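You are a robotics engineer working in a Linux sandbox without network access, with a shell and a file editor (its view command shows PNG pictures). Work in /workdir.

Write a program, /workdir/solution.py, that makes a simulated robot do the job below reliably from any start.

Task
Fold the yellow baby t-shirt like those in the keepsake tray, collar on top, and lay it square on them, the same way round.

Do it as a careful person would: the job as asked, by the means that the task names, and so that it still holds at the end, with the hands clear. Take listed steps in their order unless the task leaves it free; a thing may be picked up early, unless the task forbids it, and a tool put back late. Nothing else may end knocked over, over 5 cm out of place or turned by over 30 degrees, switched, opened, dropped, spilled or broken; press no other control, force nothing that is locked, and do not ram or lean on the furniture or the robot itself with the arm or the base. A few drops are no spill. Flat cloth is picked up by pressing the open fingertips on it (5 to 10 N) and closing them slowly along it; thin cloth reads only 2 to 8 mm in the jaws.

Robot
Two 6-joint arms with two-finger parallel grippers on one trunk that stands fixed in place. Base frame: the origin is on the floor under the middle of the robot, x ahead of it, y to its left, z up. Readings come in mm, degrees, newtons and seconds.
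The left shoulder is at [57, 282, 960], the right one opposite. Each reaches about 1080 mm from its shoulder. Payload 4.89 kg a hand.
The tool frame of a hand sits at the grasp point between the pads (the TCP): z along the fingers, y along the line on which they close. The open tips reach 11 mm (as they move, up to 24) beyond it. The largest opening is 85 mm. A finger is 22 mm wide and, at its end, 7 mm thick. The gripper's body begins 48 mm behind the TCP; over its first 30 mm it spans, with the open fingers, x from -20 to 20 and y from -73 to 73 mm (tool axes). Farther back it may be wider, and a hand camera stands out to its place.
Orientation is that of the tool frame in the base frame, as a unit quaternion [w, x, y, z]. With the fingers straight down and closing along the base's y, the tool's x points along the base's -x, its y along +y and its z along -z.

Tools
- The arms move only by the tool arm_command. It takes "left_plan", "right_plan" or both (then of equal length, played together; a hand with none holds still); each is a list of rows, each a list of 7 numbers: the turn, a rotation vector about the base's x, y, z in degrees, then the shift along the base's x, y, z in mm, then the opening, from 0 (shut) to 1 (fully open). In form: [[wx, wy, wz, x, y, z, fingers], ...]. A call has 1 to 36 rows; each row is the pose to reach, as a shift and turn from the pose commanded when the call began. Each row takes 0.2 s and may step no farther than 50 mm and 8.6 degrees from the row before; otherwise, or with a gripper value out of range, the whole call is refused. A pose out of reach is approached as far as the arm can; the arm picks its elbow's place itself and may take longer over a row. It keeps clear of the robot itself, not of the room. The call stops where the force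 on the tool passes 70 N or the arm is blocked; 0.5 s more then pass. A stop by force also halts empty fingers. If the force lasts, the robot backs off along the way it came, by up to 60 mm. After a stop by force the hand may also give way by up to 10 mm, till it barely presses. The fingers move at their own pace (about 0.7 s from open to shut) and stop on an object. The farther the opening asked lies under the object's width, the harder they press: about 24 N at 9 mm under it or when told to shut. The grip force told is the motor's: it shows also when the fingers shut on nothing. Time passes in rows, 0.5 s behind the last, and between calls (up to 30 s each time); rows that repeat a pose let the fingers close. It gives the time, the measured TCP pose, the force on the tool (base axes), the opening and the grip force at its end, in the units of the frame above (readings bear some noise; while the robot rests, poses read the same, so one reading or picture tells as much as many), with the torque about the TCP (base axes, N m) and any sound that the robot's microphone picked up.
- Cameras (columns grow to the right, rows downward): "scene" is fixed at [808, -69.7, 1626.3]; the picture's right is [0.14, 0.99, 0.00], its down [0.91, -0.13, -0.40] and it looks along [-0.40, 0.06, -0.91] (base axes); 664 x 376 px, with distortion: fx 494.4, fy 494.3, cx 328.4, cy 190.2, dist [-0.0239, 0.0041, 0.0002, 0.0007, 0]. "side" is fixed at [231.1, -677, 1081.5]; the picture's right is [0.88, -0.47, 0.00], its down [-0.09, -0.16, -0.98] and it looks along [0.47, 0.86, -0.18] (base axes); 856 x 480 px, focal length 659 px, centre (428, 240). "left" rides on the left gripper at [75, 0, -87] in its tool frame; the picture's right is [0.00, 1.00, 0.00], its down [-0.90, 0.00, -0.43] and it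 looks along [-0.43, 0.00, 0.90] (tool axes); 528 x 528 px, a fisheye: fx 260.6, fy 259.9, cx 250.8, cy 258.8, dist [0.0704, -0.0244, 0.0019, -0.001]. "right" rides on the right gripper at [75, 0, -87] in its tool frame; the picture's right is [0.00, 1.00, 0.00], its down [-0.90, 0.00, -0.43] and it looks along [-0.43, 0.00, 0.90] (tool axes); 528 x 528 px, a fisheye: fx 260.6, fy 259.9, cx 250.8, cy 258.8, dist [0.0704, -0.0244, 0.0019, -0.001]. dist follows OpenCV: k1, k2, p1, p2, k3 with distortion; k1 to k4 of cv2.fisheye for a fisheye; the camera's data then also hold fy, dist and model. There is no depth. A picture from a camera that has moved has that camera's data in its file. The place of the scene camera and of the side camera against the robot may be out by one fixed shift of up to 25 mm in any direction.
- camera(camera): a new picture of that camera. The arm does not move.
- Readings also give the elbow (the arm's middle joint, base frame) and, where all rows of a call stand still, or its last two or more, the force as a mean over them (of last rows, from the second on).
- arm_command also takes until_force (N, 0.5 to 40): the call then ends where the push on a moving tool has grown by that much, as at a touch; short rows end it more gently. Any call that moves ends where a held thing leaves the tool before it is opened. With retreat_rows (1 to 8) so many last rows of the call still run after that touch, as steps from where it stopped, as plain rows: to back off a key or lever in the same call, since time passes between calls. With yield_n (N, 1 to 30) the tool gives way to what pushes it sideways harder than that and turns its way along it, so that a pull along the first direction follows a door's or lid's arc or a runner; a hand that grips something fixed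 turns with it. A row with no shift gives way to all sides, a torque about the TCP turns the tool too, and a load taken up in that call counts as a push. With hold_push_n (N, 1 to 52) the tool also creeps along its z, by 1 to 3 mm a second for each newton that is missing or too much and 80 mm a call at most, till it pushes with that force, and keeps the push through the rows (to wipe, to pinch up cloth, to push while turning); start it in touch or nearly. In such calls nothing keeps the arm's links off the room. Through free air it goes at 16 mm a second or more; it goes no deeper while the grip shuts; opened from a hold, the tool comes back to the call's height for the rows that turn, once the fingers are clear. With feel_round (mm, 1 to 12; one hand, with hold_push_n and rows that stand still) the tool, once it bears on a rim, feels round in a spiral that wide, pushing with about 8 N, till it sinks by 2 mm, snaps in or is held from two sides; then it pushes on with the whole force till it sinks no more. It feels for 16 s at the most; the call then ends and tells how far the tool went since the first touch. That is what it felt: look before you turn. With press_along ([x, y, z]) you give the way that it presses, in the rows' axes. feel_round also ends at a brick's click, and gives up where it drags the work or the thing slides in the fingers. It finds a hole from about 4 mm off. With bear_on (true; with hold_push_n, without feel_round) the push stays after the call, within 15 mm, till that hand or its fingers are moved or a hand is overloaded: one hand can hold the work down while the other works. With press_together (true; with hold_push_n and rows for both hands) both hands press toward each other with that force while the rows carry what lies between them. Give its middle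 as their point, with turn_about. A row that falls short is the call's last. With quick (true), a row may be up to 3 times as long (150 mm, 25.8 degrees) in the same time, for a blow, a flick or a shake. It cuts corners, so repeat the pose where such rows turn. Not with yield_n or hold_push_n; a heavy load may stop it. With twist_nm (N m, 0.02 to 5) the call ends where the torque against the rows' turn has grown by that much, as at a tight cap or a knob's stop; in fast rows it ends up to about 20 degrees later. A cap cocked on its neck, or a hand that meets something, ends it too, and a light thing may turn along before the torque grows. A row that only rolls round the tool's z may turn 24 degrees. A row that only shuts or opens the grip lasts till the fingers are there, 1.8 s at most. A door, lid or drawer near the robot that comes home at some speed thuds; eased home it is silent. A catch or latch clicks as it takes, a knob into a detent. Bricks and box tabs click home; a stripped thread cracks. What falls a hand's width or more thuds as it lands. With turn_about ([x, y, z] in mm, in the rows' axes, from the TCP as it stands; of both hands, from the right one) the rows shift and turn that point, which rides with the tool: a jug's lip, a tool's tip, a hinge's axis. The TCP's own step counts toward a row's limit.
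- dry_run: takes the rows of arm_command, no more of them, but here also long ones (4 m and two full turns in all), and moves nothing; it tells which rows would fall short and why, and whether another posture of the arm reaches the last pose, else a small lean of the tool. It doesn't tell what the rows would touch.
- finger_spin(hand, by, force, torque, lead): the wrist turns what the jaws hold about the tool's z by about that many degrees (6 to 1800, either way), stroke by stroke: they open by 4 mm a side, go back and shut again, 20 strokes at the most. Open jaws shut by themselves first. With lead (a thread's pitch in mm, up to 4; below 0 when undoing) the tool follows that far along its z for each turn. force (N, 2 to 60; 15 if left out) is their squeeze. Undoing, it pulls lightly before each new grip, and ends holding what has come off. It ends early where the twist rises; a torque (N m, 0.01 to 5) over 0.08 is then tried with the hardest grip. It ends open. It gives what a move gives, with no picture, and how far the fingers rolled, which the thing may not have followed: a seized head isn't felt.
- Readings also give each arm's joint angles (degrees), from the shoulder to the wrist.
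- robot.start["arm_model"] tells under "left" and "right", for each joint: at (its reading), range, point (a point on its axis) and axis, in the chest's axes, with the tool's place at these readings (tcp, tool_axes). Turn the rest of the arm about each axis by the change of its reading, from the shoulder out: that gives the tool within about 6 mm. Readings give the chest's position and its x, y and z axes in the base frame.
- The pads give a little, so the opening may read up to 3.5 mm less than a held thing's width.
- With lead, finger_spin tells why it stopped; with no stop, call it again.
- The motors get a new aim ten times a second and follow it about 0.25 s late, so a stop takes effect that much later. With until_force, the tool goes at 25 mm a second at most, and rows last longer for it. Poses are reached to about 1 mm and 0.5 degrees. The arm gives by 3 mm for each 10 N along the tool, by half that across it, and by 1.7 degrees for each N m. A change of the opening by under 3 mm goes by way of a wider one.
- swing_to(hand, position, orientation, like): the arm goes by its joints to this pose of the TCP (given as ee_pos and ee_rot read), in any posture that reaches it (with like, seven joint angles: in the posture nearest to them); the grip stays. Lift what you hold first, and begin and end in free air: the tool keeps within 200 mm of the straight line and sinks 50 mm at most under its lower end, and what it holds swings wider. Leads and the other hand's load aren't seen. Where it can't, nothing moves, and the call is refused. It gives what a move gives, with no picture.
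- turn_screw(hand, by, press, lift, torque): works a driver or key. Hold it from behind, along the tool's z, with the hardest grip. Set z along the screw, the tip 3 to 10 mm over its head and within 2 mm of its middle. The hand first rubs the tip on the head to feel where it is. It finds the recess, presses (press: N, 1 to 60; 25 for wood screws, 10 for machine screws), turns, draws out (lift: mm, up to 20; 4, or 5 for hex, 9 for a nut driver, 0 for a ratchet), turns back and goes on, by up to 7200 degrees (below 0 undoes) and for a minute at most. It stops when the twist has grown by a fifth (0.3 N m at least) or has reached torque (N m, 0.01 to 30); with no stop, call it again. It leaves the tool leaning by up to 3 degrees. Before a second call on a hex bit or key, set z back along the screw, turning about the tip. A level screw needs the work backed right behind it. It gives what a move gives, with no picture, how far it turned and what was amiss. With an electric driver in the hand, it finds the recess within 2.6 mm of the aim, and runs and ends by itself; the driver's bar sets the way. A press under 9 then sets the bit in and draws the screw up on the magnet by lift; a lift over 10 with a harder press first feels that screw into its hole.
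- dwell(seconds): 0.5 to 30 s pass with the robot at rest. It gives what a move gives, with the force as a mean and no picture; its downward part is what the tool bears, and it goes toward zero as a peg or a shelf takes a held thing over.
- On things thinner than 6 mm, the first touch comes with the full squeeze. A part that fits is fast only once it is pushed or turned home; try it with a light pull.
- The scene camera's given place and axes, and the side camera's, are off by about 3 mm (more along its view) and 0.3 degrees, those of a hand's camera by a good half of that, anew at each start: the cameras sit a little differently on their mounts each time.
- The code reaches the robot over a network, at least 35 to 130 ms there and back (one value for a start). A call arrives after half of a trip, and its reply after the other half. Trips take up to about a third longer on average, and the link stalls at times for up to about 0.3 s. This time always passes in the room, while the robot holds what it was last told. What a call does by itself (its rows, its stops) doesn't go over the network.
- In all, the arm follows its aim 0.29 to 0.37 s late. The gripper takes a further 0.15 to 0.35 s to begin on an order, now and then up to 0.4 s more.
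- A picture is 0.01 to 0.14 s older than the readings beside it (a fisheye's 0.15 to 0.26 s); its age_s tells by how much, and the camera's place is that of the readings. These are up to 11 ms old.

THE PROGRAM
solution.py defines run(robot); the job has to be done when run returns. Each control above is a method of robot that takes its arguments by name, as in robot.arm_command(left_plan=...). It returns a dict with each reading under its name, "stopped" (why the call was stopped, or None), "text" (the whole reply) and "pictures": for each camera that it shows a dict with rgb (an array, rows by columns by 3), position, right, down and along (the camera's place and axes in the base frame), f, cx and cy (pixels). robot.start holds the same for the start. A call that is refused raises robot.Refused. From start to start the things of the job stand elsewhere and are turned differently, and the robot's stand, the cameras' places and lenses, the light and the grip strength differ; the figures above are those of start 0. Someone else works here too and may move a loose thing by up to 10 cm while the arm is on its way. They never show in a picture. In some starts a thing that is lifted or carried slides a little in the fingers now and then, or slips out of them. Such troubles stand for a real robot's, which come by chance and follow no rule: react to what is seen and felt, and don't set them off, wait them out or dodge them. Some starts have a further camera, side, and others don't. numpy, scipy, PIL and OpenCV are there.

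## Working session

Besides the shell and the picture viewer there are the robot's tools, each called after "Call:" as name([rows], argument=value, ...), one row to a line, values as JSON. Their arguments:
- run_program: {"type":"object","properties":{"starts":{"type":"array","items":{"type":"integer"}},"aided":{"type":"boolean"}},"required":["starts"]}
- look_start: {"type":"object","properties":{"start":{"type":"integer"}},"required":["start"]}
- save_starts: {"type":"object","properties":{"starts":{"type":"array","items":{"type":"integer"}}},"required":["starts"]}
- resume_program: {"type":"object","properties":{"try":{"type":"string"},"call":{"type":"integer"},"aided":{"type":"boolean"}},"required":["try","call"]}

Start 0 reads:
t: 0.0
left_ee_pos: [546.6, 276.3, 1037.6]
left_ee_rot: [0.0, 0.0, 1.0, 0.0]
left_ft_force: [1.0, 0.1, -0.4]
left_torque: [-0.01, -0.01, -0.01]
left_opening: 85.2
left_grasp_force: 0.0
left_joint angles: [1.1, 1.6, 0.0, 104.0, 105.6, 90.0, 1.1]
left_elbow: [70.1, 415.0, 1385.8]
right_ee_pos: [572.7, -315.9, 1057.5]
right_ee_rot: [0.0, 0.0, 1.0, 0.0]
right_ft_force: [0.3, -0.8, 0.4]
right_torque: [0.01, -0.02, 0.0]
right_opening: 85.0
right_grasp_force: 0.0
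right_joint angles: [-3.4, 3.1, 0.0, 99.4, 102.5, 90.0, -3.4]
right_elbow: [82.6, -415.3, 1384.6]
chest position: [0.1, 0.1, 960.1]
chest axes: [[1.0, 0.0, 0.0], [0.0, 1.0, 0.0], [0.0, 0.0, 1.0]]
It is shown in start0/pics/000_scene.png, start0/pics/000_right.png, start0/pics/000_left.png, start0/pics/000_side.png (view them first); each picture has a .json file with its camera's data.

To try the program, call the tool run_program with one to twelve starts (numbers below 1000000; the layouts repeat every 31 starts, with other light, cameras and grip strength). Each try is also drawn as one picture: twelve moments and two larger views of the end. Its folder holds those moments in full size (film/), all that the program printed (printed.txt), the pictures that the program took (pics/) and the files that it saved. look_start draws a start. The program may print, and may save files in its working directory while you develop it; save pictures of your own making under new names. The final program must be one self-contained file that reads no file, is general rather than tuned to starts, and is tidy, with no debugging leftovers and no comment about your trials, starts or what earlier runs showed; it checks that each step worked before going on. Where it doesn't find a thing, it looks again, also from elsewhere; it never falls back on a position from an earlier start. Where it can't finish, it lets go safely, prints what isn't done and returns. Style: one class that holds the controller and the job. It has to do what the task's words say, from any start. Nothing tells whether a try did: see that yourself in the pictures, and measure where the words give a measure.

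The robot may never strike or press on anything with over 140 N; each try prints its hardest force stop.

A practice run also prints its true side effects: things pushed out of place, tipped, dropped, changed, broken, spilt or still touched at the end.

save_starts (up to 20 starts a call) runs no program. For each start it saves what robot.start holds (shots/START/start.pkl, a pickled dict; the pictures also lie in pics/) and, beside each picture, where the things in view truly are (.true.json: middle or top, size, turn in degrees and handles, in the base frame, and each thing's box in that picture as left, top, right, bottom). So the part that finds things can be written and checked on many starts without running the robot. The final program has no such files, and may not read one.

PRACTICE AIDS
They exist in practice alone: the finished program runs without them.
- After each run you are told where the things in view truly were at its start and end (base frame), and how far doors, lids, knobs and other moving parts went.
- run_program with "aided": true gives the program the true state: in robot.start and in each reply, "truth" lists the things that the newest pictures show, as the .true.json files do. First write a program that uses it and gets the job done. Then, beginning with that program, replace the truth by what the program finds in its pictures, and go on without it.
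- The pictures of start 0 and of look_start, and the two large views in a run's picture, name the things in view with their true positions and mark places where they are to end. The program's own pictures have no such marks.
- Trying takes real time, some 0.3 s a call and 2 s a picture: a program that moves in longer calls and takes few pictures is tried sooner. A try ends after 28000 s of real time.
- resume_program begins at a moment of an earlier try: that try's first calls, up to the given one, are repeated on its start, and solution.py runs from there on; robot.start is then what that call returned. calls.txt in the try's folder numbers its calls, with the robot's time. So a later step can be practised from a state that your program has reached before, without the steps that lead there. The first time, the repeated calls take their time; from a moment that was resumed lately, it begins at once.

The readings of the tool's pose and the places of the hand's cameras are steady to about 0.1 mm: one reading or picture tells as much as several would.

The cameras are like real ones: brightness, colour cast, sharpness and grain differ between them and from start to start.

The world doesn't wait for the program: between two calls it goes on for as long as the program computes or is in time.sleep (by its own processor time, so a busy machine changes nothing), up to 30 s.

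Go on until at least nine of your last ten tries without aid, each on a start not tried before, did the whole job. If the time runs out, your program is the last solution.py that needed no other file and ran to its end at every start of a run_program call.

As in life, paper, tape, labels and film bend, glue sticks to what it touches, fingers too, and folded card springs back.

```bash
cd /workdir; ls -laR . | head -50; cat start0/pics/*.json; nproc; free -g; python3 -c "import cv2, numpy, scipy; print(cv2.__version__, numpy.__version__, scipy.__version__)"
```

```text
.:
total 16
drwxr-xr-x  4 agent agent 4096 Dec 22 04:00 .
drwxr-xr-x 22 root  root  4096 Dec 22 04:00 ..
drwxr-xr-x  2 agent agent 4096 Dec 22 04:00 pics
drwxr-xr-x  3 agent agent 4096 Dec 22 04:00 start0

./pics:
total 8
drwxr-xr-x 2 agent agent 4096 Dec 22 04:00 .
drwxr-xr-x 4 agent agent 4096 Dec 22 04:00 ..

./start0:
total 12
drwxr-xr-x 3 agent agent 4096 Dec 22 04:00 .
drwxr-xr-x 4 agent agent 4096 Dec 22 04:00 ..
drwxr-xr-x 2 agent agent 4096 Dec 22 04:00 pics

./start0/pics:
total 1488
drwxr-xr-x 2 agent agent   4096 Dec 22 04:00 .
drwxr-xr-x 3 agent agent   4096 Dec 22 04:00 ..
-rw-r--r-- 1 agent agent    271 Jan  1  1970 000_left.json
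-rw-r--r-- 1 agent agent 322942 Jan  1  1970 000_left.png
-rw-r--r-- 1 agent agent    270 Jan  1  1970 000_right.json
-rw-r--r-- 1 agent agent 332020 Jan  1  1970 000_right.png
-rw-r--r-- 1 agent agent    273 Jan  1  1970 000_scene.json
-rw-r--r-- 1 agent agent 337047 Jan  1  1970 000_scene.png
-rw-r--r-- 1 agent agent    196 Jan  1  1970 000_side.json
-rw-r--r-- 1 agent agent 497676 Jan  1  1970 000_side.png
{"position": [472.4, 276.5, 1124.4], "right": [0.0005, 1.0, -0.0001], "down": [0.9024, -0.0004, 0.4309], "along": [0.4309, -0.0004, -0.9024], "f": 260.6, "cx": 250.8, "cy": 258.8, "fy": 259.9, "dist": [0.0704, -0.0244, 0.0019, -0.001], "model": "fisheye", "age_s": 0.188}{"position": [497.1, -315.7, 1145.0], "right": [0.0008, 1.0, 0.0006], "down": [0.9022, -0.0009, 0.4312], "along": [0.4312, 0.0002, -0.9022], "f": 260.6, "cx": 250.8, "cy": 258.8, "fy": 259.9, "dist": [0.0704, -0.0244, 0.0019, -0.001], "model": "fisheye", "age_s": 0.218}{"position": [808.0, -69.7, 1626.3], "right": [0.1428, 0.9897, 0.0], "down": [0.9052, -0.1306, -0.4045], "along": [-0.4003, 0.0578, -0.9146], "f": 494.4, "cx": 328.4, "cy": 190.2, "fy": 494.3, "dist": [-0.0239, 0.0041, 0.0002, 0.0007, 0], "model": "radial", "age_s": 0.028}{"position": [231.1, -677.0, 1081.5], "right": [0.8801, -0.4748, 0.0], "down": [-0.0876, -0.1623, -0.9828], "along": [0.4667, 0.865, -0.1844], "f": 659.4, "cx": 428.0, "cy": 240.0, "age_s": 0.028}2
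               total        used        free      shared  buff/cache   available
Mem:               3           0           3           0           0           3
Swap:              0           0           0
4.12.0 2.3.5 1.16.1
```

View /workdir/start0/pics/000_scene.png

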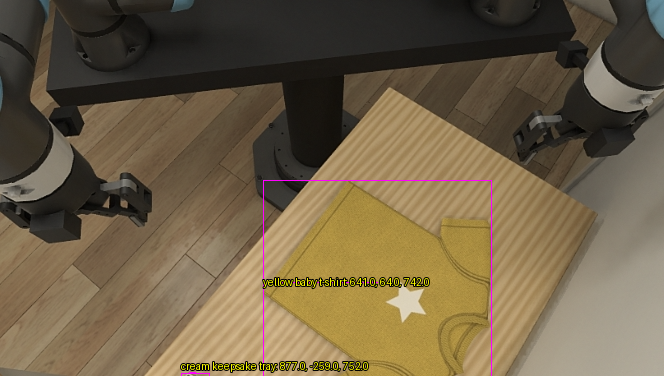

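View /workdir/start0/pics/000_right.png

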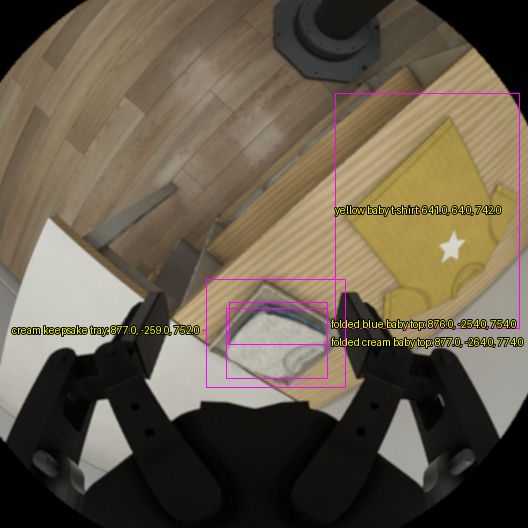

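View /workdir/start0/pics/000_left.png

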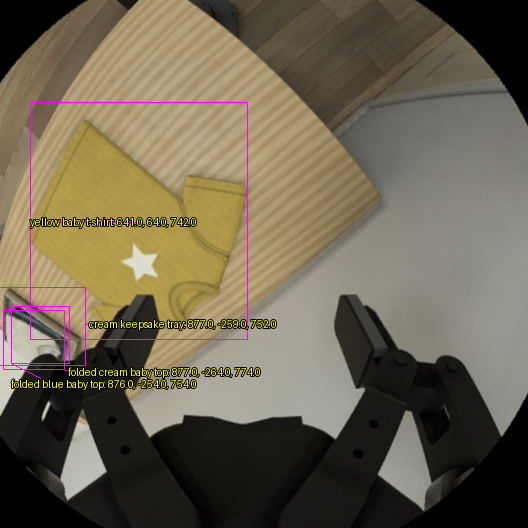

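View /workdir/start0/pics/000_side.png

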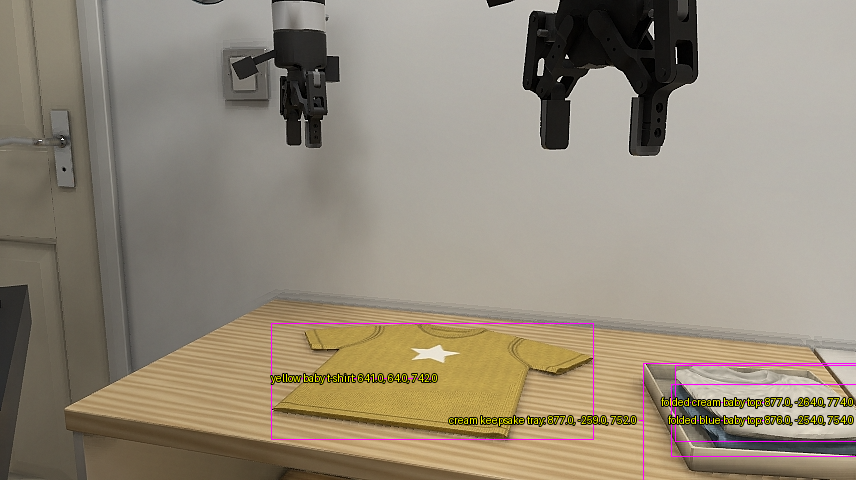

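Call:
save_starts(starts=[0,1,2,3,4,5,6,7,8,9,10,11,12,13,14,15])

```text
shots/0: start.pkl, pics/000_scene.true.json, pics/000_right.true.json, pics/000_left.true.json, pics/000_side.true.json
shots/1: start.pkl, pics/000_scene.true.json, pics/000_right.true.json, pics/000_left.true.json, pics/000_side.true.json
shots/2: start.pkl, pics/000_scene.true.json, pics/000_right.true.json, pics/000_left.true.json, pics/000_side.true.json
shots/3: start.pkl, pics/000_scene.true.json, pics/000_right.true.json, pics/000_left.true.json, pics/000_side.true.json
shots/4: start.pkl, pics/000_scene.true.json, pics/000_right.true.json, pics/000_left.true.json, pics/000_side.true.json
shots/5: start.pkl, pics/000_scene.true.json, pics/000_right.true.json, pics/000_left.true.json, pics/000_side.true.json
shots/6: start.pkl, pics/000_scene.true.json, pics/000_right.true.json, pics/000_left.true.json, pics/000_side.true.json
shots/7: start.pkl, pics/000_scene.true.json, pics/000_right.true.json, pics/000_left.true.json, pics/000_side.true.json
shots/8: start.pkl, pics/000_scene.true.json, pics/000_right.true.json, pics/000_left.true.json, pics/000_side.true.json
shots/9: start.pkl, pics/000_scene.true.json, pics/000_right.true.json, pics/000_left.true.json, pics/000_side.true.json
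shots/10: start.pkl, pics/000_scene.true.json, pics/000_right.true.json, pics/000_left.true.json, pics/000_side.true.json
shots/11: start.pkl, pics/000_scene.true.json, pics/000_right.true.json, pics/000_left.true.json, pics/000_side.true.json
shots/12: start.pkl, pics/000_scene.true.json, pics/000_right.true.json, pics/000_left.true.json, pics/000_side.true.json
shots/13: start.pkl, pics/000_scene.true.json, pics/000_right.true.json, pics/000_left.true.json, pics/000_side.true.json
shots/14: start.pkl, pics/000_scene.true.json, pics/000_right.true.json, pics/000_left.true.json, pics/000_side.true.json
shots/15: start.pkl, pics/000_scene.true.json, pics/000_right.true.json, pics/000_left.true.json, pics/000_side.true.json
```

```bash
cd /workdir; ls shots/0 shots/0/pics; cat shots/0/pics/000_right.true.json; echo; python3 -c "
import pickle
d=pickle.load(open('shots/0/start.pkl','rb'))
for k,v in d.items():
    if k=='pictures':
        for c,p in v.items(): print(c,{a:(b if a!='rgb' else b.shape) for a,b in p.items()})
    else: print(k,':',v)
"
```

```text
shots/0:
pics
start.pkl

shots/0/pics:
000_left.json
000_left.png
000_left.true.json
000_right.json
000_right.png
000_right.true.json
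000_scene.json
000_scene.png
000_scene.true.json
000_side.json
000_side.png
000_side.true.json
{"time_s": 0.0, "things": [{"name": "yellow baby t-shirt", "centre": [641.0, 64.0, 742.0], "corners": [[418.0, 24.0, 742.0], [614.0, -161.0, 744.0], [853.0, -15.0, 743.0], [549.0, 271.0, 743.0]], "top_z": 749.0, "own_corners": [[418.0, 24.0, 742.0], [614.0, -161.0, 744.0], [853.0, -15.0, 743.0], [549.0, 271.0, 743.0]], "lies_open": 1.0, "neck": [751.0, 181.0, 742.0], "box": [335, 93, 519, 328]}, {"name": "folded cream baby top", "centre": [877.0, -264.0, 774.0], "size": [163.0, 178.0, 20.0], "yaw": -34.0, "tilt": 0, "foot_top_z": [764.0, 784.0], "box": [226, 308, 327, 378]}, {"name": "folded blue baby top", "centre": [876.0, -254.0, 754.0], "size": [163.0, 178.0, 20.0], "yaw": -36.0, "tilt": 0, "foot_top_z": [742.0, 766.0], "box": [229, 302, 327, 344]}, {"name": "cream keepsake tray", "centre": [877.0, -259.0, 752.0], "size": [200.0, 220.0, 25.0], "yaw": -35.0, "tilt": 0, "foot_top_z": [740.0, 765.0], "box": [206, 279, 345, 387]}]}
stopped : None
text : t: 0.0
left_ee_pos: [546.6, 276.3, 1037.6]
left_ee_rot: [0.0, 0.0, 1.0, 0.0]
left_ft_force: [1.0, 0.1, -0.4]
left_torque: [-0.01, -0.01, -0.01]
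left_opening: 85.2
left_grasp_force: 0.0
left_joint angles: [1.1, 1.6, 0.0, 104.0, 105.6, 90.0, 1.1]
left_elbow: [70.1, 415.0, 1385.8]
right_ee_pos: [572.7, -315.9, 1057.5]
right_ee_rot: [0.0, 0.0, 1.0, 0.0]
right_ft_force: [0.3, -0.8, 0.4]
right_torque: [0.01, -0.02, 0.0]
right_opening: 85.0
right_grasp_force: 0.0
right_joint angles: [-3.4, 3.1, 0.0, 99.4, 102.5, 90.0, -3.4]
right_elbow: [82.6, -415.3, 1384.6]
chest position: [0.1, 0.1, 960.1]
chest axes: [[1.0, 0.0, 0.0], [0.0, 1.0, 0.0], [0.0, 0.0, 1.0]]
t : 0.0
left_ee_pos : [546.6, 276.3, 1037.6]
left_ee_rot : [0.0, 0.0, 1.0, 0.0]
left_ft_force : [1.0, 0.1, -0.4]
left_torque : [-0.01, -0.01, -0.01]
left_opening : 85.2
left_grasp_force : 0.0
left_joint angles : [1.1, 1.6, 0.0, 104.0, 105.6, 90.0, 1.1]
left_elbow : [70.1, 415.0, 1385.8]
right_ee_pos : [572.7, -315.9, 1057.5]
right_ee_rot : [0.0, 0.0, 1.0, 0.0]
right_ft_force : [0.3, -0.8, 0.4]
right_torque : [0.01, -0.02, 0.0]
right_opening : 85.0
right_grasp_force : 0.0
right_joint angles : [-3.4, 3.1, 0.0, 99.4, 102.5, 90.0, -3.4]
right_elbow : [82.6, -415.3, 1384.6]
chest position : [0.1, 0.1, 960.1]
chest axes : [[1.0, 0.0, 0.0], [0.0, 1.0, 0.0], [0.0, 0.0, 1.0]]
scene {'position': array([ 808. ,  -69.7, 1626.3]), 'right': array([0.1428, 0.9897, 0.    ]), 'down': array([ 0.9052, -0.1306, -0.4045]), 'along': array([-0.4003,  0.0578, -0.9146]), 'f': 494.4, 'cx': 328.4, 'cy': 190.2, 'fy': 494.3, 'dist': array([-0.0239,  0.0041,  0.0002,  0.0007,  0.    ]), 'model': 'radial', 'age_s': 0.028, 'rgb': (376, 664, 3)}
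right {'position': array([ 497.1, -315.7, 1145. ]), 'right': array([8.e-04, 1.e+00, 6.e-04]), 'down': array([ 9.022e-01, -9.000e-04,  4.312e-01]), 'along': array([ 4.312e-01,  2.000e-04, -9.022e-01]), 'f': 260.6, 'cx': 250.8, 'cy': 258.8, 'fy': 259.9, 'dist': array([ 0.0704, -0.0244,  0.0019, -0.001 ]), 'model': 'fisheye', 'age_s': 0.218, 'rgb': (528, 528, 3)}
left {'position': array([ 472.4,  276.5, 1124.4]), 'right': array([ 5.e-04,  1.e+00, -1.e-04]), 'down': array([ 9.024e-01, -4.000e-04,  4.309e-01]), 'along': array([ 4.309e-01, -4.000e-04, -9.024e-01]), 'f': 260.6, 'cx': 250.8, 'cy': 258.8, 'fy': 259.9, 'dist': array([ 0.0704, -0.0244,  0.0019, -0.001 ]), 'model': 'fisheye', 'age_s': 0.188, 'rgb': (528, 528, 3)}
side {'position': array([ 231.1, -677. , 1081.5]), 'right': array([ 0.8801, -0.4748,  0.    ]), 'down': array([-0.0876, -0.1623, -0.9828]), 'along': array([ 0.4667,  0.865 , -0.1844]), 'f': 659.4, 'cx': 428.0, 'cy': 240.0, 'age_s': 0.028, 'rgb': (480, 856, 3)}
arm_model : {'left': {'at': [1.13, 1.58, 0.0, 103.97, 105.57, 89.98, 1.15], 'range': [[-170.0, 170.0], [-95.0, 112.0], [0.0, 0.0], [2.0, 164.0], [-66.0, 273.0], [-170.0, 170.0], [-175.0, 175.0]], 'point': [[60.0, 420.0, 0.0], [57.3, 282.0, 0.0], [57.3, 282.0, 0.0], [71.6, 412.8, 424.8], [449.2, 405.3, 319.7], [446.7, 278.3, 319.7], [546.7, 276.3, 219.7]], 'axis': [[0.0, 0.0, -1.0], [0.0198, 0.9998, 0.0], [0.0, 0.0, 0.0], [0.0198, 0.9998, 0.0], [-0.0198, -0.9998, 0.0], [0.9998, -0.0198, 0.0001], [-0.0001, 0.0004, 1.0]], 'slides': [False, False, False, False, False, False, False], 'tcp': [546.7, 276.2, 77.7], 'tool_axes': [[-1.0, -0.0003, -0.0001], [-0.0003, 1.0, -0.0004], [0.0001, -0.0004, -1.0]]}, 'right': {'at': [-3.37, 3.1, 0.0, 99.41, 102.53, 89.99, -3.36], 'range': [[-170.0, 170.0], [-95.0, 112.0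], [0.0, 0.0], [2.0, 164.0], [-66.0, 273.0], [-170.0, 170.0], [-175.0, 175.0]], 'point': [[60.0, -420.0, 0.0], [68.1, -282.2, 0.0], [68.1, -282.2, 0.0], [83.4, -414.4, 424.4], [465.4, -436.8, 339.4], [472.9, -310.1, 339.4], [572.7, -315.9, 239.4]], 'axis': [[0.0, 0.0, 1.0], [0.0587, 0.9983, 0.0], [0.0, 0.0, 0.0], [0.0587, 0.9983, 0.0], [-0.0587, -0.9983, 0.0], [-0.9983, 0.0587, -0.0002], [0.0002, 0.0002, -1.0]], 'slides': [False, False, False, False, False, False, False], 'tcp': [572.7, -315.9, 97.4], 'tool_axes': [[-1.0, 0.0, -0.0002], [0.0, 1.0, 0.0002], [0.0002, 0.0002, -1.0]]}}
```

```bash
cd /workdir; python3 -c "
import pickle,json,glob,numpy as np
for s in range(16):
    d=pickle.load(open(f'shots/{s}/start.pkl','rb'))
    print(s,d['left_ee_pos'],d['right_ee_pos'],d['left_ee_rot'],d.get('chest position'),list(d['pictures']))
    seen={}
    for f in glob.glob(f'shots/{s}/pics/*.true.json'):
        j=json.load(open(f))
        for t in (j if isinstance(j,list) else j.get('things',[])):
            seen[t['name']]={k:v for k,v in t.items() if k not in('box','name')}
    for k in sorted(seen): print('   ',k,seen[k])
"
```

```text
0 [546.6, 276.3, 1037.6] [572.7, -315.9, 1057.5] [0.0, 0.0, 1.0, 0.0] [0.1, 0.1, 960.1] ['scene', 'right', 'left', 'side']
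    cream keepsake tray {'centre': [877.0, -259.0, 752.0], 'size': [200.0, 220.0, 25.0], 'yaw': -35.0, 'tilt': 0, 'foot_top_z': [740.0, 765.0]}
    folded blue baby top {'centre': [876.0, -254.0, 754.0], 'size': [163.0, 178.0, 20.0], 'yaw': -36.0, 'tilt': 0, 'foot_top_z': [742.0, 766.0]}
    folded cream baby top {'centre': [877.0, -264.0, 774.0], 'size': [163.0, 178.0, 20.0], 'yaw': -34.0, 'tilt': 0, 'foot_top_z': [764.0, 784.0]}
    yellow baby t-shirt {'centre': [641.0, 64.0, 742.0], 'corners': [[418.0, 24.0, 742.0], [614.0, -161.0, 744.0], [853.0, -15.0, 743.0], [549.0, 271.0, 743.0]], 'top_z': 749.0, 'own_corners': [[418.0, 24.0, 742.0], [614.0, -161.0, 744.0], [853.0, -15.0, 743.0], [549.0, 271.0, 743.0]], 'lies_open': 1.0, 'neck': [751.0, 181.0, 742.0]}
1 [575.7, 210.9, 995.1] [604.8, -254.8, 1038.6] [0.0, 0.0, 1.0, 0.0] [-0.1, 0.1, 960.0] ['scene', 'right', 'left', 'side']
    folded cream baby top {'centre': [961.0, -249.0, 774.0], 'size': [163.0, 178.0, 20.0], 'yaw': -49.0, 'tilt': 0, 'foot_top_z': [764.0, 784.0]}
    yellow baby t-shirt {'centre': [689.0, 26.0, 742.0], 'corners': [[641.0, -195.0, 744.0], [893.0, -74.0, 743.0], [618.0, 241.0, 743.0], [464.0, 8.0, 742.0]], 'top_z': 749.0, 'own_corners': [[464.0, 8.0, 742.0], [641.0, -195.0, 744.0], [893.0, -74.0, 743.0], [618.0, 241.0, 743.0]], 'lies_open': 1.0, 'neck': [811.0, 131.0, 742.0]}
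2 [483.8, 283.6, 1046.4] [538.2, -156.4, 1054.6] [0.0, 0.0, 1.0, 0.0] [0.1, 0.1, 960.1] ['scene', 'right', 'left', 'side']
    yellow baby t-shirt {'centre': [634.0, 122.0, 742.0], 'corners': [[569.0, -94.0, 744.0], [829.0, 8.0, 743.0], [578.0, 342.0, 743.0], [407.0, 121.0, 742.0]], 'top_z': 749.0, 'own_corners': [[407.0, 121.0, 742.0], [569.0, -94.0, 744.0], [829.0, 8.0, 743.0], [578.0, 342.0, 743.0]], 'lies_open': 1.0, 'neck': [762.0, 219.0, 742.0]}
3 [663.2, 224.9, 1067.1] [651.4, -261.4, 974.7] [0.0, 0.0, 1.0, 0.0] [0.0, 0.1, 959.8] ['scene', 'right', 'left', 'side']
    cream keepsake tray {'centre': [962.0, -238.0, 752.0], 'size': [200.0, 220.0, 25.0], 'yaw': -55.0, 'tilt': 0, 'foot_top_z': [740.0, 765.0]}
    folded blue baby top {'centre': [969.0, -244.0, 754.0], 'size': [163.0, 178.0, 20.0], 'yaw': -56.0, 'tilt': 0, 'foot_top_z': [742.0, 766.0]}
    folded cream baby top {'centre': [960.0, -242.0, 774.0], 'size': [163.0, 178.0, 20.0], 'yaw': -55.0, 'tilt': 0, 'foot_top_z': [764.0, 784.0]}
    yellow baby t-shirt {'centre': [688.0, -11.0, 742.0], 'corners': [[616.0, -226.0, 744.0], [880.0, -132.0, 743.0], [640.0, 210.0, 743.0], [462.0, -5.0, 742.0]], 'top_z': 749.0, 'own_corners': [[462.0, -5.0, 742.0], [616.0, -226.0, 744.0], [880.0, -132.0, 743.0], [640.0, 210.0, 743.0]], 'lies_open': 1.0, 'neck': [820.0, 81.0, 742.0]}
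4 [634.1, 215.2, 1057.0] [611.4, -273.6, 1044.1] [0.0, 0.0, 1.0, 0.0] [0.0, 0.1, 960.1] ['scene', 'right', 'left', 'side']
    cream keepsake tray {'centre': [871.0, -261.0, 752.0], 'size': [200.0, 220.0, 25.0], 'yaw': -55.0, 'tilt': 0, 'foot_top_z': [740.0, 765.0]}
    folded blue baby top {'centre': [878.0, -267.0, 754.0], 'size': [163.0, 178.0, 20.0], 'yaw': -56.0, 'tilt': 0, 'foot_top_z': [742.0, 766.0]}
    folded cream baby top {'centre': [869.0, -265.0, 774.0], 'size': [163.0, 178.0, 20.0], 'yaw': -55.0, 'tilt': 0, 'foot_top_z': [764.0, 784.0]}
    yellow baby t-shirt {'centre': [659.0, 58.0, 742.0], 'corners': [[452.0, -36.0, 742.0], [688.0, -167.0, 744.0], [884.0, 32.0, 743.0], [519.0, 236.0, 743.0]], 'top_z': 749.0, 'own_corners': [[452.0, -36.0, 742.0], [688.0, -167.0, 744.0], [884.0, 32.0, 743.0], [519.0, 236.0, 743.0]], 'lies_open': 1.0, 'neck': [737.0, 198.0, 742.0]}
5 [523.5, 200.6, 1020.7] [616.6, -293.3, 1018.8] [0.0, 0.0, 1.0, 0.0] [-0.0, 0.1, 960.0] ['scene', 'right', 'left', 'side']
    cream keepsake tray {'centre': [839.0, -218.0, 752.0], 'size': [200.0, 220.0, 25.0], 'yaw': -38.0, 'tilt': 0, 'foot_top_z': [740.0, 765.0]}
    folded blue baby top {'centre': [839.0, -213.0, 754.0], 'size': [163.0, 178.0, 20.0], 'yaw': -38.0, 'tilt': 0, 'foot_top_z': [742.0, 766.0]}
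    folded cream baby top {'centre': [839.0, -223.0, 774.0], 'size': [163.0, 178.0, 20.0], 'yaw': -37.0, 'tilt': 0, 'foot_top_z': [764.0, 784.0]}
    yellow baby t-shirt {'centre': [577.0, 72.0, 742.0], 'corners': [[354.0, 29.0, 742.0], [552.0, -153.0, 744.0], [790.0, -5.0, 743.0], [482.0, 278.0, 743.0]], 'top_z': 749.0, 'own_corners': [[354.0, 29.0, 742.0], [552.0, -153.0, 744.0], [790.0, -5.0, 743.0], [482.0, 278.0, 743.0]], 'lies_open': 1.0, 'neck': [686.0, 190.0, 742.0]}
6 [547.3, 396.4, 1046.3] [549.5, -111.3, 1039.3] [0.0, 0.0, 1.0, 0.0] [0.0, -0.0, 959.9] ['scene', 'right', 'left', 'side']
    folded cream baby top {'centre': [895.0, -143.0, 774.0], 'size': [163.0, 178.0, 20.0], 'yaw': -47.0, 'tilt': 0, 'foot_top_z': [764.0, 784.0]}
    yellow baby t-shirt {'centre': [664.0, 136.0, 742.0], 'corners': [[609.0, -84.0, 744.0], [865.0, 31.0, 743.0], [598.0, 353.0, 743.0], [438.0, 124.0, 742.0]], 'top_z': 749.0, 'own_corners': [[438.0, 124.0, 742.0], [609.0, -84.0, 744.0], [865.0, 31.0, 743.0], [598.0, 353.0, 743.0]], 'lies_open': 1.0, 'neck': [788.0, 238.0, 742.0]}
7 [524.8, 196.7, 1053.0] [521.9, -204.1, 984.9] [0.0, 0.0, 1.0, 0.0] [0.1, 0.2, 959.9] ['scene', 'right', 'left', 'side']
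    cream keepsake tray {'centre': [861.0, -264.0, 752.0], 'size': [200.0, 220.0, 25.0], 'yaw': -56.0, 'tilt': 0, 'foot_top_z': [740.0, 765.0]}
    folded blue baby top {'centre': [869.0, -270.0, 754.0], 'size': [163.0, 178.0, 20.0], 'yaw': -56.0, 'tilt': 0, 'foot_top_z': [742.0, 766.0]}
    folded cream baby top {'centre': [860.0, -268.0, 774.0], 'size': [163.0, 178.0, 20.0], 'yaw': -55.0, 'tilt': 0, 'foot_top_z': [764.0, 784.0]}
    yellow baby t-shirt {'centre': [618.0, 17.0, 742.0], 'corners': [[395.0, -24.0, 742.0], [591.0, -208.0, 744.0], [830.0, -62.0, 743.0], [525.0, 224.0, 743.0]], 'top_z': 749.0, 'own_corners': [[395.0, -24.0, 742.0], [591.0, -208.0, 744.0], [830.0, -62.0, 743.0], [525.0, 224.0, 743.0]], 'lies_open': 1.0, 'neck': [728.0, 134.0, 742.0]}
8 [555.5, -74.0, 1055.7] [415.3, -477.5, 992.1] [0.0, 0.0, 1.0, 0.0] [-0.1, -0.1, 959.8] ['scene', 'right', 'left', 'side']
    cream keepsake tray {'centre': [419.0, -716.0, 752.0], 'size': [200.0, 220.0, 25.0], 'yaw': -87.0, 'tilt': 0, 'foot_top_z': [740.0, 765.0]}
    folded blue baby top {'centre': [423.0, -716.0, 754.0], 'size': [163.0, 178.0, 20.0], 'yaw': -88.0, 'tilt': 0, 'foot_top_z': [742.0, 766.0]}
    folded cream baby top {'centre': [416.0, -719.0, 774.0], 'size': [163.0, 178.0, 20.0], 'yaw': -86.0, 'tilt': 0, 'foot_top_z': [764.0, 784.0]}
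    yellow baby t-shirt {'centre': [531.0, -350.0, 742.0], 'corners': [[348.0, -216.0, 742.0], [350.0, -486.0, 744.0], [620.0, -558.0, 743.0], [617.0, -140.0, 743.0]], 'top_z': 749.0, 'own_corners': [[348.0, -216.0, 742.0], [350.0, -486.0, 744.0], [620.0, -558.0, 743.0], [617.0, -140.0, 743.0]], 'lies_open': 1.0, 'neck': [692.0, -349.0, 742.0]}
9 [527.2, 190.4, 1012.1] [587.6, -262.9, 1028.5] [0.0, 0.0, 1.0, 0.0] [0.1, -0.1, 959.9] ['scene', 'right', 'left', 'side']
    yellow baby t-shirt {'centre': [694.0, -42.0, 742.0], 'corners': [[475.0, -99.0, 742.0], [685.0, -268.0, 744.0], [912.0, -105.0, 743.0], [587.0, 158.0, 743.0]], 'top_z': 749.0, 'own_corners': [[475.0, -99.0, 742.0], [685.0, -268.0, 744.0], [912.0, -105.0, 743.0], [587.0, 158.0, 743.0]], 'lies_open': 1.0, 'neck': [796.0, 83.0, 742.0]}
10 [589.3, 309.0, 1045.4] [692.7, -210.8, 973.3] [0.0, 0.0, 1.0, 0.0] [-0.1, 0.0, 960.0] ['scene', 'right', 'left', 'side']
    cream keepsake tray {'centre': [838.0, -235.0, 752.0], 'size': [200.0, 220.0, 25.0], 'yaw': -44.0, 'tilt': 0, 'foot_top_z': [740.0, 765.0]}
    folded blue baby top {'centre': [841.0, -233.0, 754.0], 'size': [163.0, 178.0, 20.0], 'yaw': -44.0, 'tilt': 0, 'foot_top_z': [742.0, 766.0]}
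    folded cream baby top {'centre': [837.0, -239.0, 774.0], 'size': [163.0, 178.0, 20.0], 'yaw': -43.0, 'tilt': 0, 'foot_top_z': [764.0, 784.0]}
    yellow baby t-shirt {'centre': [592.0, 102.0, 742.0], 'corners': [[515.0, -111.0, 744.0], [781.0, -24.0, 743.0], [549.0, 324.0, 743.0], [366.0, 113.0, 742.0]], 'top_z': 749.0, 'own_corners': [[366.0, 113.0, 742.0], [515.0, -111.0, 744.0], [781.0, -24.0, 743.0], [549.0, 324.0, 743.0]], 'lies_open': 1.0, 'neck': [726.0, 191.0, 742.0]}
11 [592.3, 234.4, 986.8] [713.1, -375.4, 1014.6] [0.0, 0.0, 1.0, 0.0] [-0.0, -0.2, 960.0] ['scene', 'right', 'left', 'side']
    cream keepsake tray {'centre': [950.0, -237.0, 752.0], 'size': [200.0, 220.0, 25.0], 'yaw': -38.0, 'tilt': 0, 'foot_top_z': [740.0, 765.0]}
    folded blue baby top {'centre': [950.0, -233.0, 754.0], 'size': [163.0, 178.0, 20.0], 'yaw': -39.0, 'tilt': 0, 'foot_top_z': [742.0, 766.0]}
    folded cream baby top {'centre': [950.0, -242.0, 774.0], 'size': [163.0, 178.0, 20.0], 'yaw': -37.0, 'tilt': 0, 'foot_top_z': [764.0, 784.0]}
    yellow baby t-shirt {'centre': [696.0, 11.0, 742.0], 'corners': [[471.0, -19.0, 742.0], [658.0, -212.0, 744.0], [904.0, -78.0, 743.0], [613.0, 222.0, 743.0]], 'top_z': 749.0, 'own_corners': [[471.0, -19.0, 742.0], [658.0, -212.0, 744.0], [904.0, -78.0, 743.0], [613.0, 222.0, 743.0]], 'lies_open': 1.0, 'neck': [811.0, 123.0, 742.0]}
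12 [617.4, 193.9, 1030.2] [702.0, -362.6, 1045.5] [0.0, 0.0, 1.0, 0.0] [-0.0, 0.0, 960.1] ['scene', 'right', 'left', 'side']
    cream keepsake tray {'centre': [907.0, -226.0, 752.0], 'size': [200.0, 220.0, 25.0], 'yaw': -40.0, 'tilt': 0, 'foot_top_z': [740.0, 765.0]}
    folded blue baby top {'centre': [909.0, -222.0, 754.0], 'size': [163.0, 178.0, 20.0], 'yaw': -41.0, 'tilt': 0, 'foot_top_z': [742.0, 766.0]}
    folded cream baby top {'centre': [907.0, -231.0, 774.0], 'size': [163.0, 178.0, 20.0], 'yaw': -40.0, 'tilt': 0, 'foot_top_z': [764.0, 784.0]}
    yellow baby t-shirt {'centre': [680.0, 39.0, 742.0], 'corners': [[456.0, 5.0, 742.0], [647.0, -185.0, 744.0], [890.0, -45.0, 743.0], [593.0, 249.0, 743.0]], 'top_z': 749.0, 'own_corners': [[456.0, 5.0, 742.0], [647.0, -185.0, 744.0], [890.0, -45.0, 743.0], [593.0, 249.0, 743.0]], 'lies_open': 1.0, 'neck': [793.0, 154.0, 742.0]}
13 [595.5, 279.8, 975.5] [623.3, -218.2, 973.7] [0.0, 0.0, 1.0, 0.0] [-0.1, -0.0, 960.0] ['scene', 'right', 'left', 'side']
    cream keepsake tray {'centre': [880.0, -244.0, 752.0], 'size': [200.0, 220.0, 25.0], 'yaw': -38.0, 'tilt': 0, 'foot_top_z': [740.0, 765.0]}
    folded blue baby top {'centre': [880.0, -240.0, 754.0], 'size': [163.0, 178.0, 20.0], 'yaw': -39.0, 'tilt': 0, 'foot_top_z': [742.0, 766.0]}
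    folded cream baby top {'centre': [880.0, -249.0, 774.0], 'size': [163.0, 178.0, 20.0], 'yaw': -38.0, 'tilt': 0, 'foot_top_z': [764.0, 784.0]}
    yellow baby t-shirt {'centre': [652.0, 58.0, 742.0], 'corners': [[442.0, -24.0, 742.0], [670.0, -167.0, 744.0], [876.0, 21.0, 743.0], [522.0, 243.0, 743.0]], 'top_z': 749.0, 'own_corners': [[442.0, -24.0, 742.0], [670.0, -167.0, 744.0], [876.0, 21.0, 743.0], [522.0, 243.0, 743.0]], 'lies_open': 1.0, 'neck': [738.0, 194.0, 742.0]}
14 [615.9, 239.1, 1013.7] [692.6, -265.7, 988.9] [0.0, 0.0, 1.0, 0.0] [-0.1, 0.1, 959.9] ['scene', 'right', 'left', 'side']
    cream keepsake tray {'centre': [912.0, -214.0, 752.0], 'size': [200.0, 220.0, 25.0], 'yaw': -43.0, 'tilt': 0, 'foot_top_z': [740.0, 765.0]}
    folded blue baby top {'centre': [915.0, -212.0, 754.0], 'size': [163.0, 178.0, 20.0], 'yaw': -44.0, 'tilt': 0, 'foot_top_z': [742.0, 766.0]}
    folded cream baby top {'centre': [911.0, -219.0, 774.0], 'size': [163.0, 178.0, 20.0], 'yaw': -43.0, 'tilt': 0, 'foot_top_z': [764.0, 784.0]}
    yellow baby t-shirt {'centre': [655.0, 70.0, 742.0], 'corners': [[431.0, 36.0, 742.0], [622.0, -154.0, 744.0], [865.0, -16.0, 743.0], [569.0, 279.0, 743.0]], 'top_z': 749.0, 'own_corners': [[431.0, 36.0, 742.0], [622.0, -154.0, 744.0], [865.0, -16.0, 743.0], [569.0, 279.0, 743.0]], 'lies_open': 1.0, 'neck': [769.0, 184.0, 742.0]}
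15 [553.2, 270.5, 1008.0] [566.9, -292.8, 1015.1] [0.0, 0.0, 1.0, 0.0] [0.1, 0.1, 960.2] ['scene', 'right', 'left', 'side']
    folded cream baby top {'centre': [933.0, -214.0, 774.0], 'size': [163.0, 178.0, 20.0], 'yaw': -46.0, 'tilt': 0, 'foot_top_z': [764.0, 784.0]}
    yellow baby t-shirt {'centre': [661.0, 21.0, 742.0], 'corners': [[590.0, -193.0, 744.0], [853.0, -100.0, 743.0], [613.0, 243.0, 743.0], [435.0, 27.0, 742.0]], 'top_z': 749.0, 'own_corners': [[435.0, 27.0, 742.0], [590.0, -193.0, 744.0], [853.0, -100.0, 743.0], [613.0, 243.0, 743.0]], 'lies_open': 1.0, 'neck': [793.0, 114.0, 742.0]}
```

Call:
save_starts(starts=[16,17,18,19,20,21,22,23,24,25,26,27,28,29,30])

```text
shots/16: start.pkl, pics/000_scene.true.json, pics/000_right.true.json, pics/000_left.true.json, pics/000_side.true.json
shots/17: start.pkl, pics/000_scene.true.json, pics/000_right.true.json, pics/000_left.true.json, pics/000_side.true.json
shots/18: start.pkl, pics/000_scene.true.json, pics/000_right.true.json, pics/000_left.true.json, pics/000_side.true.json
shots/19: start.pkl, pics/000_scene.true.json, pics/000_right.true.json, pics/000_left.true.json, pics/000_side.true.json
shots/20: start.pkl, pics/000_scene.true.json, pics/000_right.true.json, pics/000_left.true.json, pics/000_side.true.json
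shots/21: start.pkl, pics/000_scene.true.json, pics/000_right.true.json, pics/000_left.true.json, pics/000_side.true.json
shots/22: start.pkl, pics/000_scene.true.json, pics/000_right.true.json, pics/000_left.true.json, pics/000_side.true.json
shots/23: start.pkl, pics/000_scene.true.json, pics/000_right.true.json, pics/000_left.true.json, pics/000_side.true.json
shots/24: start.pkl, pics/000_scene.true.json, pics/000_right.true.json, pics/000_left.true.json, pics/000_side.true.json
shots/25: start.pkl, pics/000_scene.true.json, pics/000_right.true.json, pics/000_left.true.json, pics/000_side.true.json
shots/26: start.pkl, pics/000_scene.true.json, pics/000_right.true.json, pics/000_left.true.json, pics/000_side.true.json
shots/27: start.pkl, pics/000_scene.true.json, pics/000_right.true.json, pics/000_left.true.json, pics/000_side.true.json
shots/28: start.pkl, pics/000_scene.true.json, pics/000_right.true.json, pics/000_left.true.json, pics/000_side.true.json
shots/29: start.pkl, pics/000_scene.true.json, pics/000_right.true.json, pics/000_left.true.json, pics/000_side.true.json
shots/30: start.pkl, pics/000_scene.true.json, pics/000_right.true.json, pics/000_left.true.json, pics/000_side.true.json
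```

```bash
cd /workdir; python3 -c "
import pickle,json,glob,numpy as np,cv2
for s in range(31):
    d=pickle.load(open(f'shots/{s}/start.pkl','rb'))
    seen={}
    for f in glob.glob(f'shots/{s}/pics/*.true.json'):
        j=json.load(open(f))
        for t in j['things']:
            seen[t['name']]=t
    sh=seen.get('yellow baby t-shirt'); c=seen.get('folded cream baby top')
    oc=np.array(sh['own_corners']); hem=(oc[0]+oc[1])/2; v=np.array(sh['neck'])-hem
    print(s,sh['centre'],'dir %.1f len %.0f hemw %.0f slw %.0f'%(np.degrees(np.arctan2(v[1],v[0])),np.linalg.norm(v),np.linalg.norm(oc[0]-oc[1]),np.linalg.norm(oc[2]-oc[3])),c and (c['centre'],c['yaw'],c['size']),sorted(set(seen)-{'yellow baby t-shirt','folded cream baby top','folded blue baby top','cream keepsake tray'}))
for cam,sz in (('scene',(332,188)),('side',(332,188)),('right',(264,264))):
    ims=[]
    for s in range(30):
        d=pickle.load(open(f'shots/{s}/start.pkl','rb'))
        im=cv2.resize(d['pictures'][cam]['rgb'][:,:,::-1],sz,interpolation=cv2.INTER_AREA).copy()
        cv2.putText(im,str(s),(5,20),0,0.7,(0,0,255),2); ims.append(im)
    n=5 if cam!='right' else 6
    cv2.imwrite(f'pics/m_{cam}.png',np.vstack([np.hstack(ims[i:i+n]) for i in range(0,30,n)]))
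"
```

```text
0 [641.0, 64.0, 742.0] dir 46.7 len 343 hemw 270 slw 417 ([877.0, -264.0, 774.0], -34.0, [163.0, 178.0, 20.0]) []
1 [689.0, 26.0, 742.0] dir 41.0 len 342 hemw 269 slw 418 ([961.0, -249.0, 774.0], -49.0, [163.0, 178.0, 20.0]) []
2 [634.0, 122.0, 742.0] dir 36.9 len 343 hemw 269 slw 418 None []
3 [688.0, -11.0, 742.0] dir 35.0 len 343 hemw 269 slw 418 ([960.0, -242.0, 774.0], -55.0, [163.0, 178.0, 20.0]) []
4 [659.0, 58.0, 742.0] dir 60.9 len 343 hemw 270 slw 418 ([869.0, -265.0, 774.0], -55.0, [163.0, 178.0, 20.0]) []
5 [577.0, 72.0, 742.0] dir 47.2 len 343 hemw 269 slw 418 ([839.0, -223.0, 774.0], -37.0, [163.0, 178.0, 20.0]) []
6 [664.0, 136.0, 742.0] dir 39.5 len 343 hemw 269 slw 418 ([895.0, -143.0, 774.0], -47.0, [163.0, 178.0, 20.0]) []
7 [618.0, 17.0, 742.0] dir 46.8 len 343 hemw 269 slw 418 ([860.0, -268.0, 774.0], -55.0, [163.0, 178.0, 20.0]) []
8 [531.0, -350.0, 742.0] dir 0.3 len 343 hemw 270 slw 418 ([416.0, -719.0, 774.0], -86.0, [163.0, 178.0, 20.0]) []
9 [694.0, -42.0, 742.0] dir 51.0 len 343 hemw 270 slw 418 None []
10 [592.0, 102.0, 742.0] dir 33.6 len 343 hemw 269 slw 418 ([837.0, -239.0, 774.0], -43.0, [163.0, 178.0, 20.0]) []
11 [696.0, 11.0, 742.0] dir 44.1 len 343 hemw 269 slw 418 ([950.0, -242.0, 774.0], -37.0, [163.0, 178.0, 20.0]) []
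12 [680.0, 39.0, 742.0] dir 45.3 len 343 hemw 269 slw 418 ([907.0, -231.0, 774.0], -40.0, [163.0, 178.0, 20.0]) []
13 [652.0, 58.0, 742.0] dir 57.8 len 342 hemw 269 slw 418 ([880.0, -249.0, 774.0], -38.0, [163.0, 178.0, 20.0]) []
14 [655.0, 70.0, 742.0] dir 45.1 len 343 hemw 269 slw 418 ([911.0, -219.0, 774.0], -43.0, [163.0, 178.0, 20.0]) []
15 [661.0, 21.0, 742.0] dir 35.1 len 343 hemw 269 slw 419 ([933.0, -214.0, 774.0], -46.0, [163.0, 178.0, 20.0]) []
16 [601.0, 107.0, 742.0] dir 47.6 len 343 hemw 269 slw 418 ([901.0, -177.0, 774.0], -42.0, [163.0, 178.0, 20.0]) []
17 [479.0, -345.0, 742.0] dir 3.1 len 343 hemw 269 slw 419 ([453.0, -698.0, 774.0], -80.0, [163.0, 178.0, 20.0]) []
18 [588.0, 78.0, 742.0] dir 51.8 len 343 hemw 270 slw 419 ([846.0, -222.0, 774.0], -44.0, [163.0, 178.0, 20.0]) []
19 [473.0, -300.0, 742.0] dir -8.9 len 343 hemw 269 slw 417 ([429.0, -698.0, 774.0], -86.0, [163.0, 178.0, 20.0]) []
20 [676.0, -28.0, 742.0] dir 44.5 len 343 hemw 269 slw 418 ([943.0, -337.0, 774.0], -55.0, [163.0, 178.0, 20.0]) []
21 [651.0, 18.0, 742.0] dir 37.6 len 343 hemw 269 slw 418 ([867.0, -253.0, 774.0], -39.0, [163.0, 178.0, 20.0]) []
22 [655.0, -19.0, 742.0] dir 44.8 len 343 hemw 269 slw 418 None []
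23 [693.0, 37.0, 742.0] dir 48.7 len 343 hemw 269 slw 418 ([908.0, -249.0, 774.0], -42.0, [163.0, 178.0, 20.0]) []
24 [596.0, 64.0, 742.0] dir 38.6 len 343 hemw 269 slw 418 ([913.0, -222.0, 774.0], -32.0, [163.0, 178.0, 20.0]) []
25 [655.0, 131.0, 742.0] dir 39.8 len 343 hemw 269 slw 418 ([902.0, -177.0, 774.0], -36.0, [163.0, 178.0, 20.0]) []
26 [626.0, 47.0, 742.0] dir 53.3 len 343 hemw 269 slw 418 ([923.0, -223.0, 774.0], -50.0, [163.0, 178.0, 20.0]) []
27 [630.0, 59.0, 742.0] dir 35.6 len 343 hemw 269 slw 418 ([862.0, -287.0, 774.0], -39.0, [163.0, 178.0, 20.0]) []
28 [645.0, 28.0, 742.0] dir 43.2 len 343 hemw 269 slw 419 ([910.0, -240.0, 774.0], -45.0, [163.0, 178.0, 20.0]) []
29 [663.0, 51.0, 742.0] dir 47.1 len 343 hemw 269 slw 418 ([916.0, -253.0, 774.0], -44.0, [163.0, 178.0, 20.0]) []
30 [658.0, 79.0, 742.0] dir 33.9 len 343 hemw 269 slw 418 ([866.0, -237.0, 774.0], -45.0, [163.0, 178.0, 20.0]) []
```

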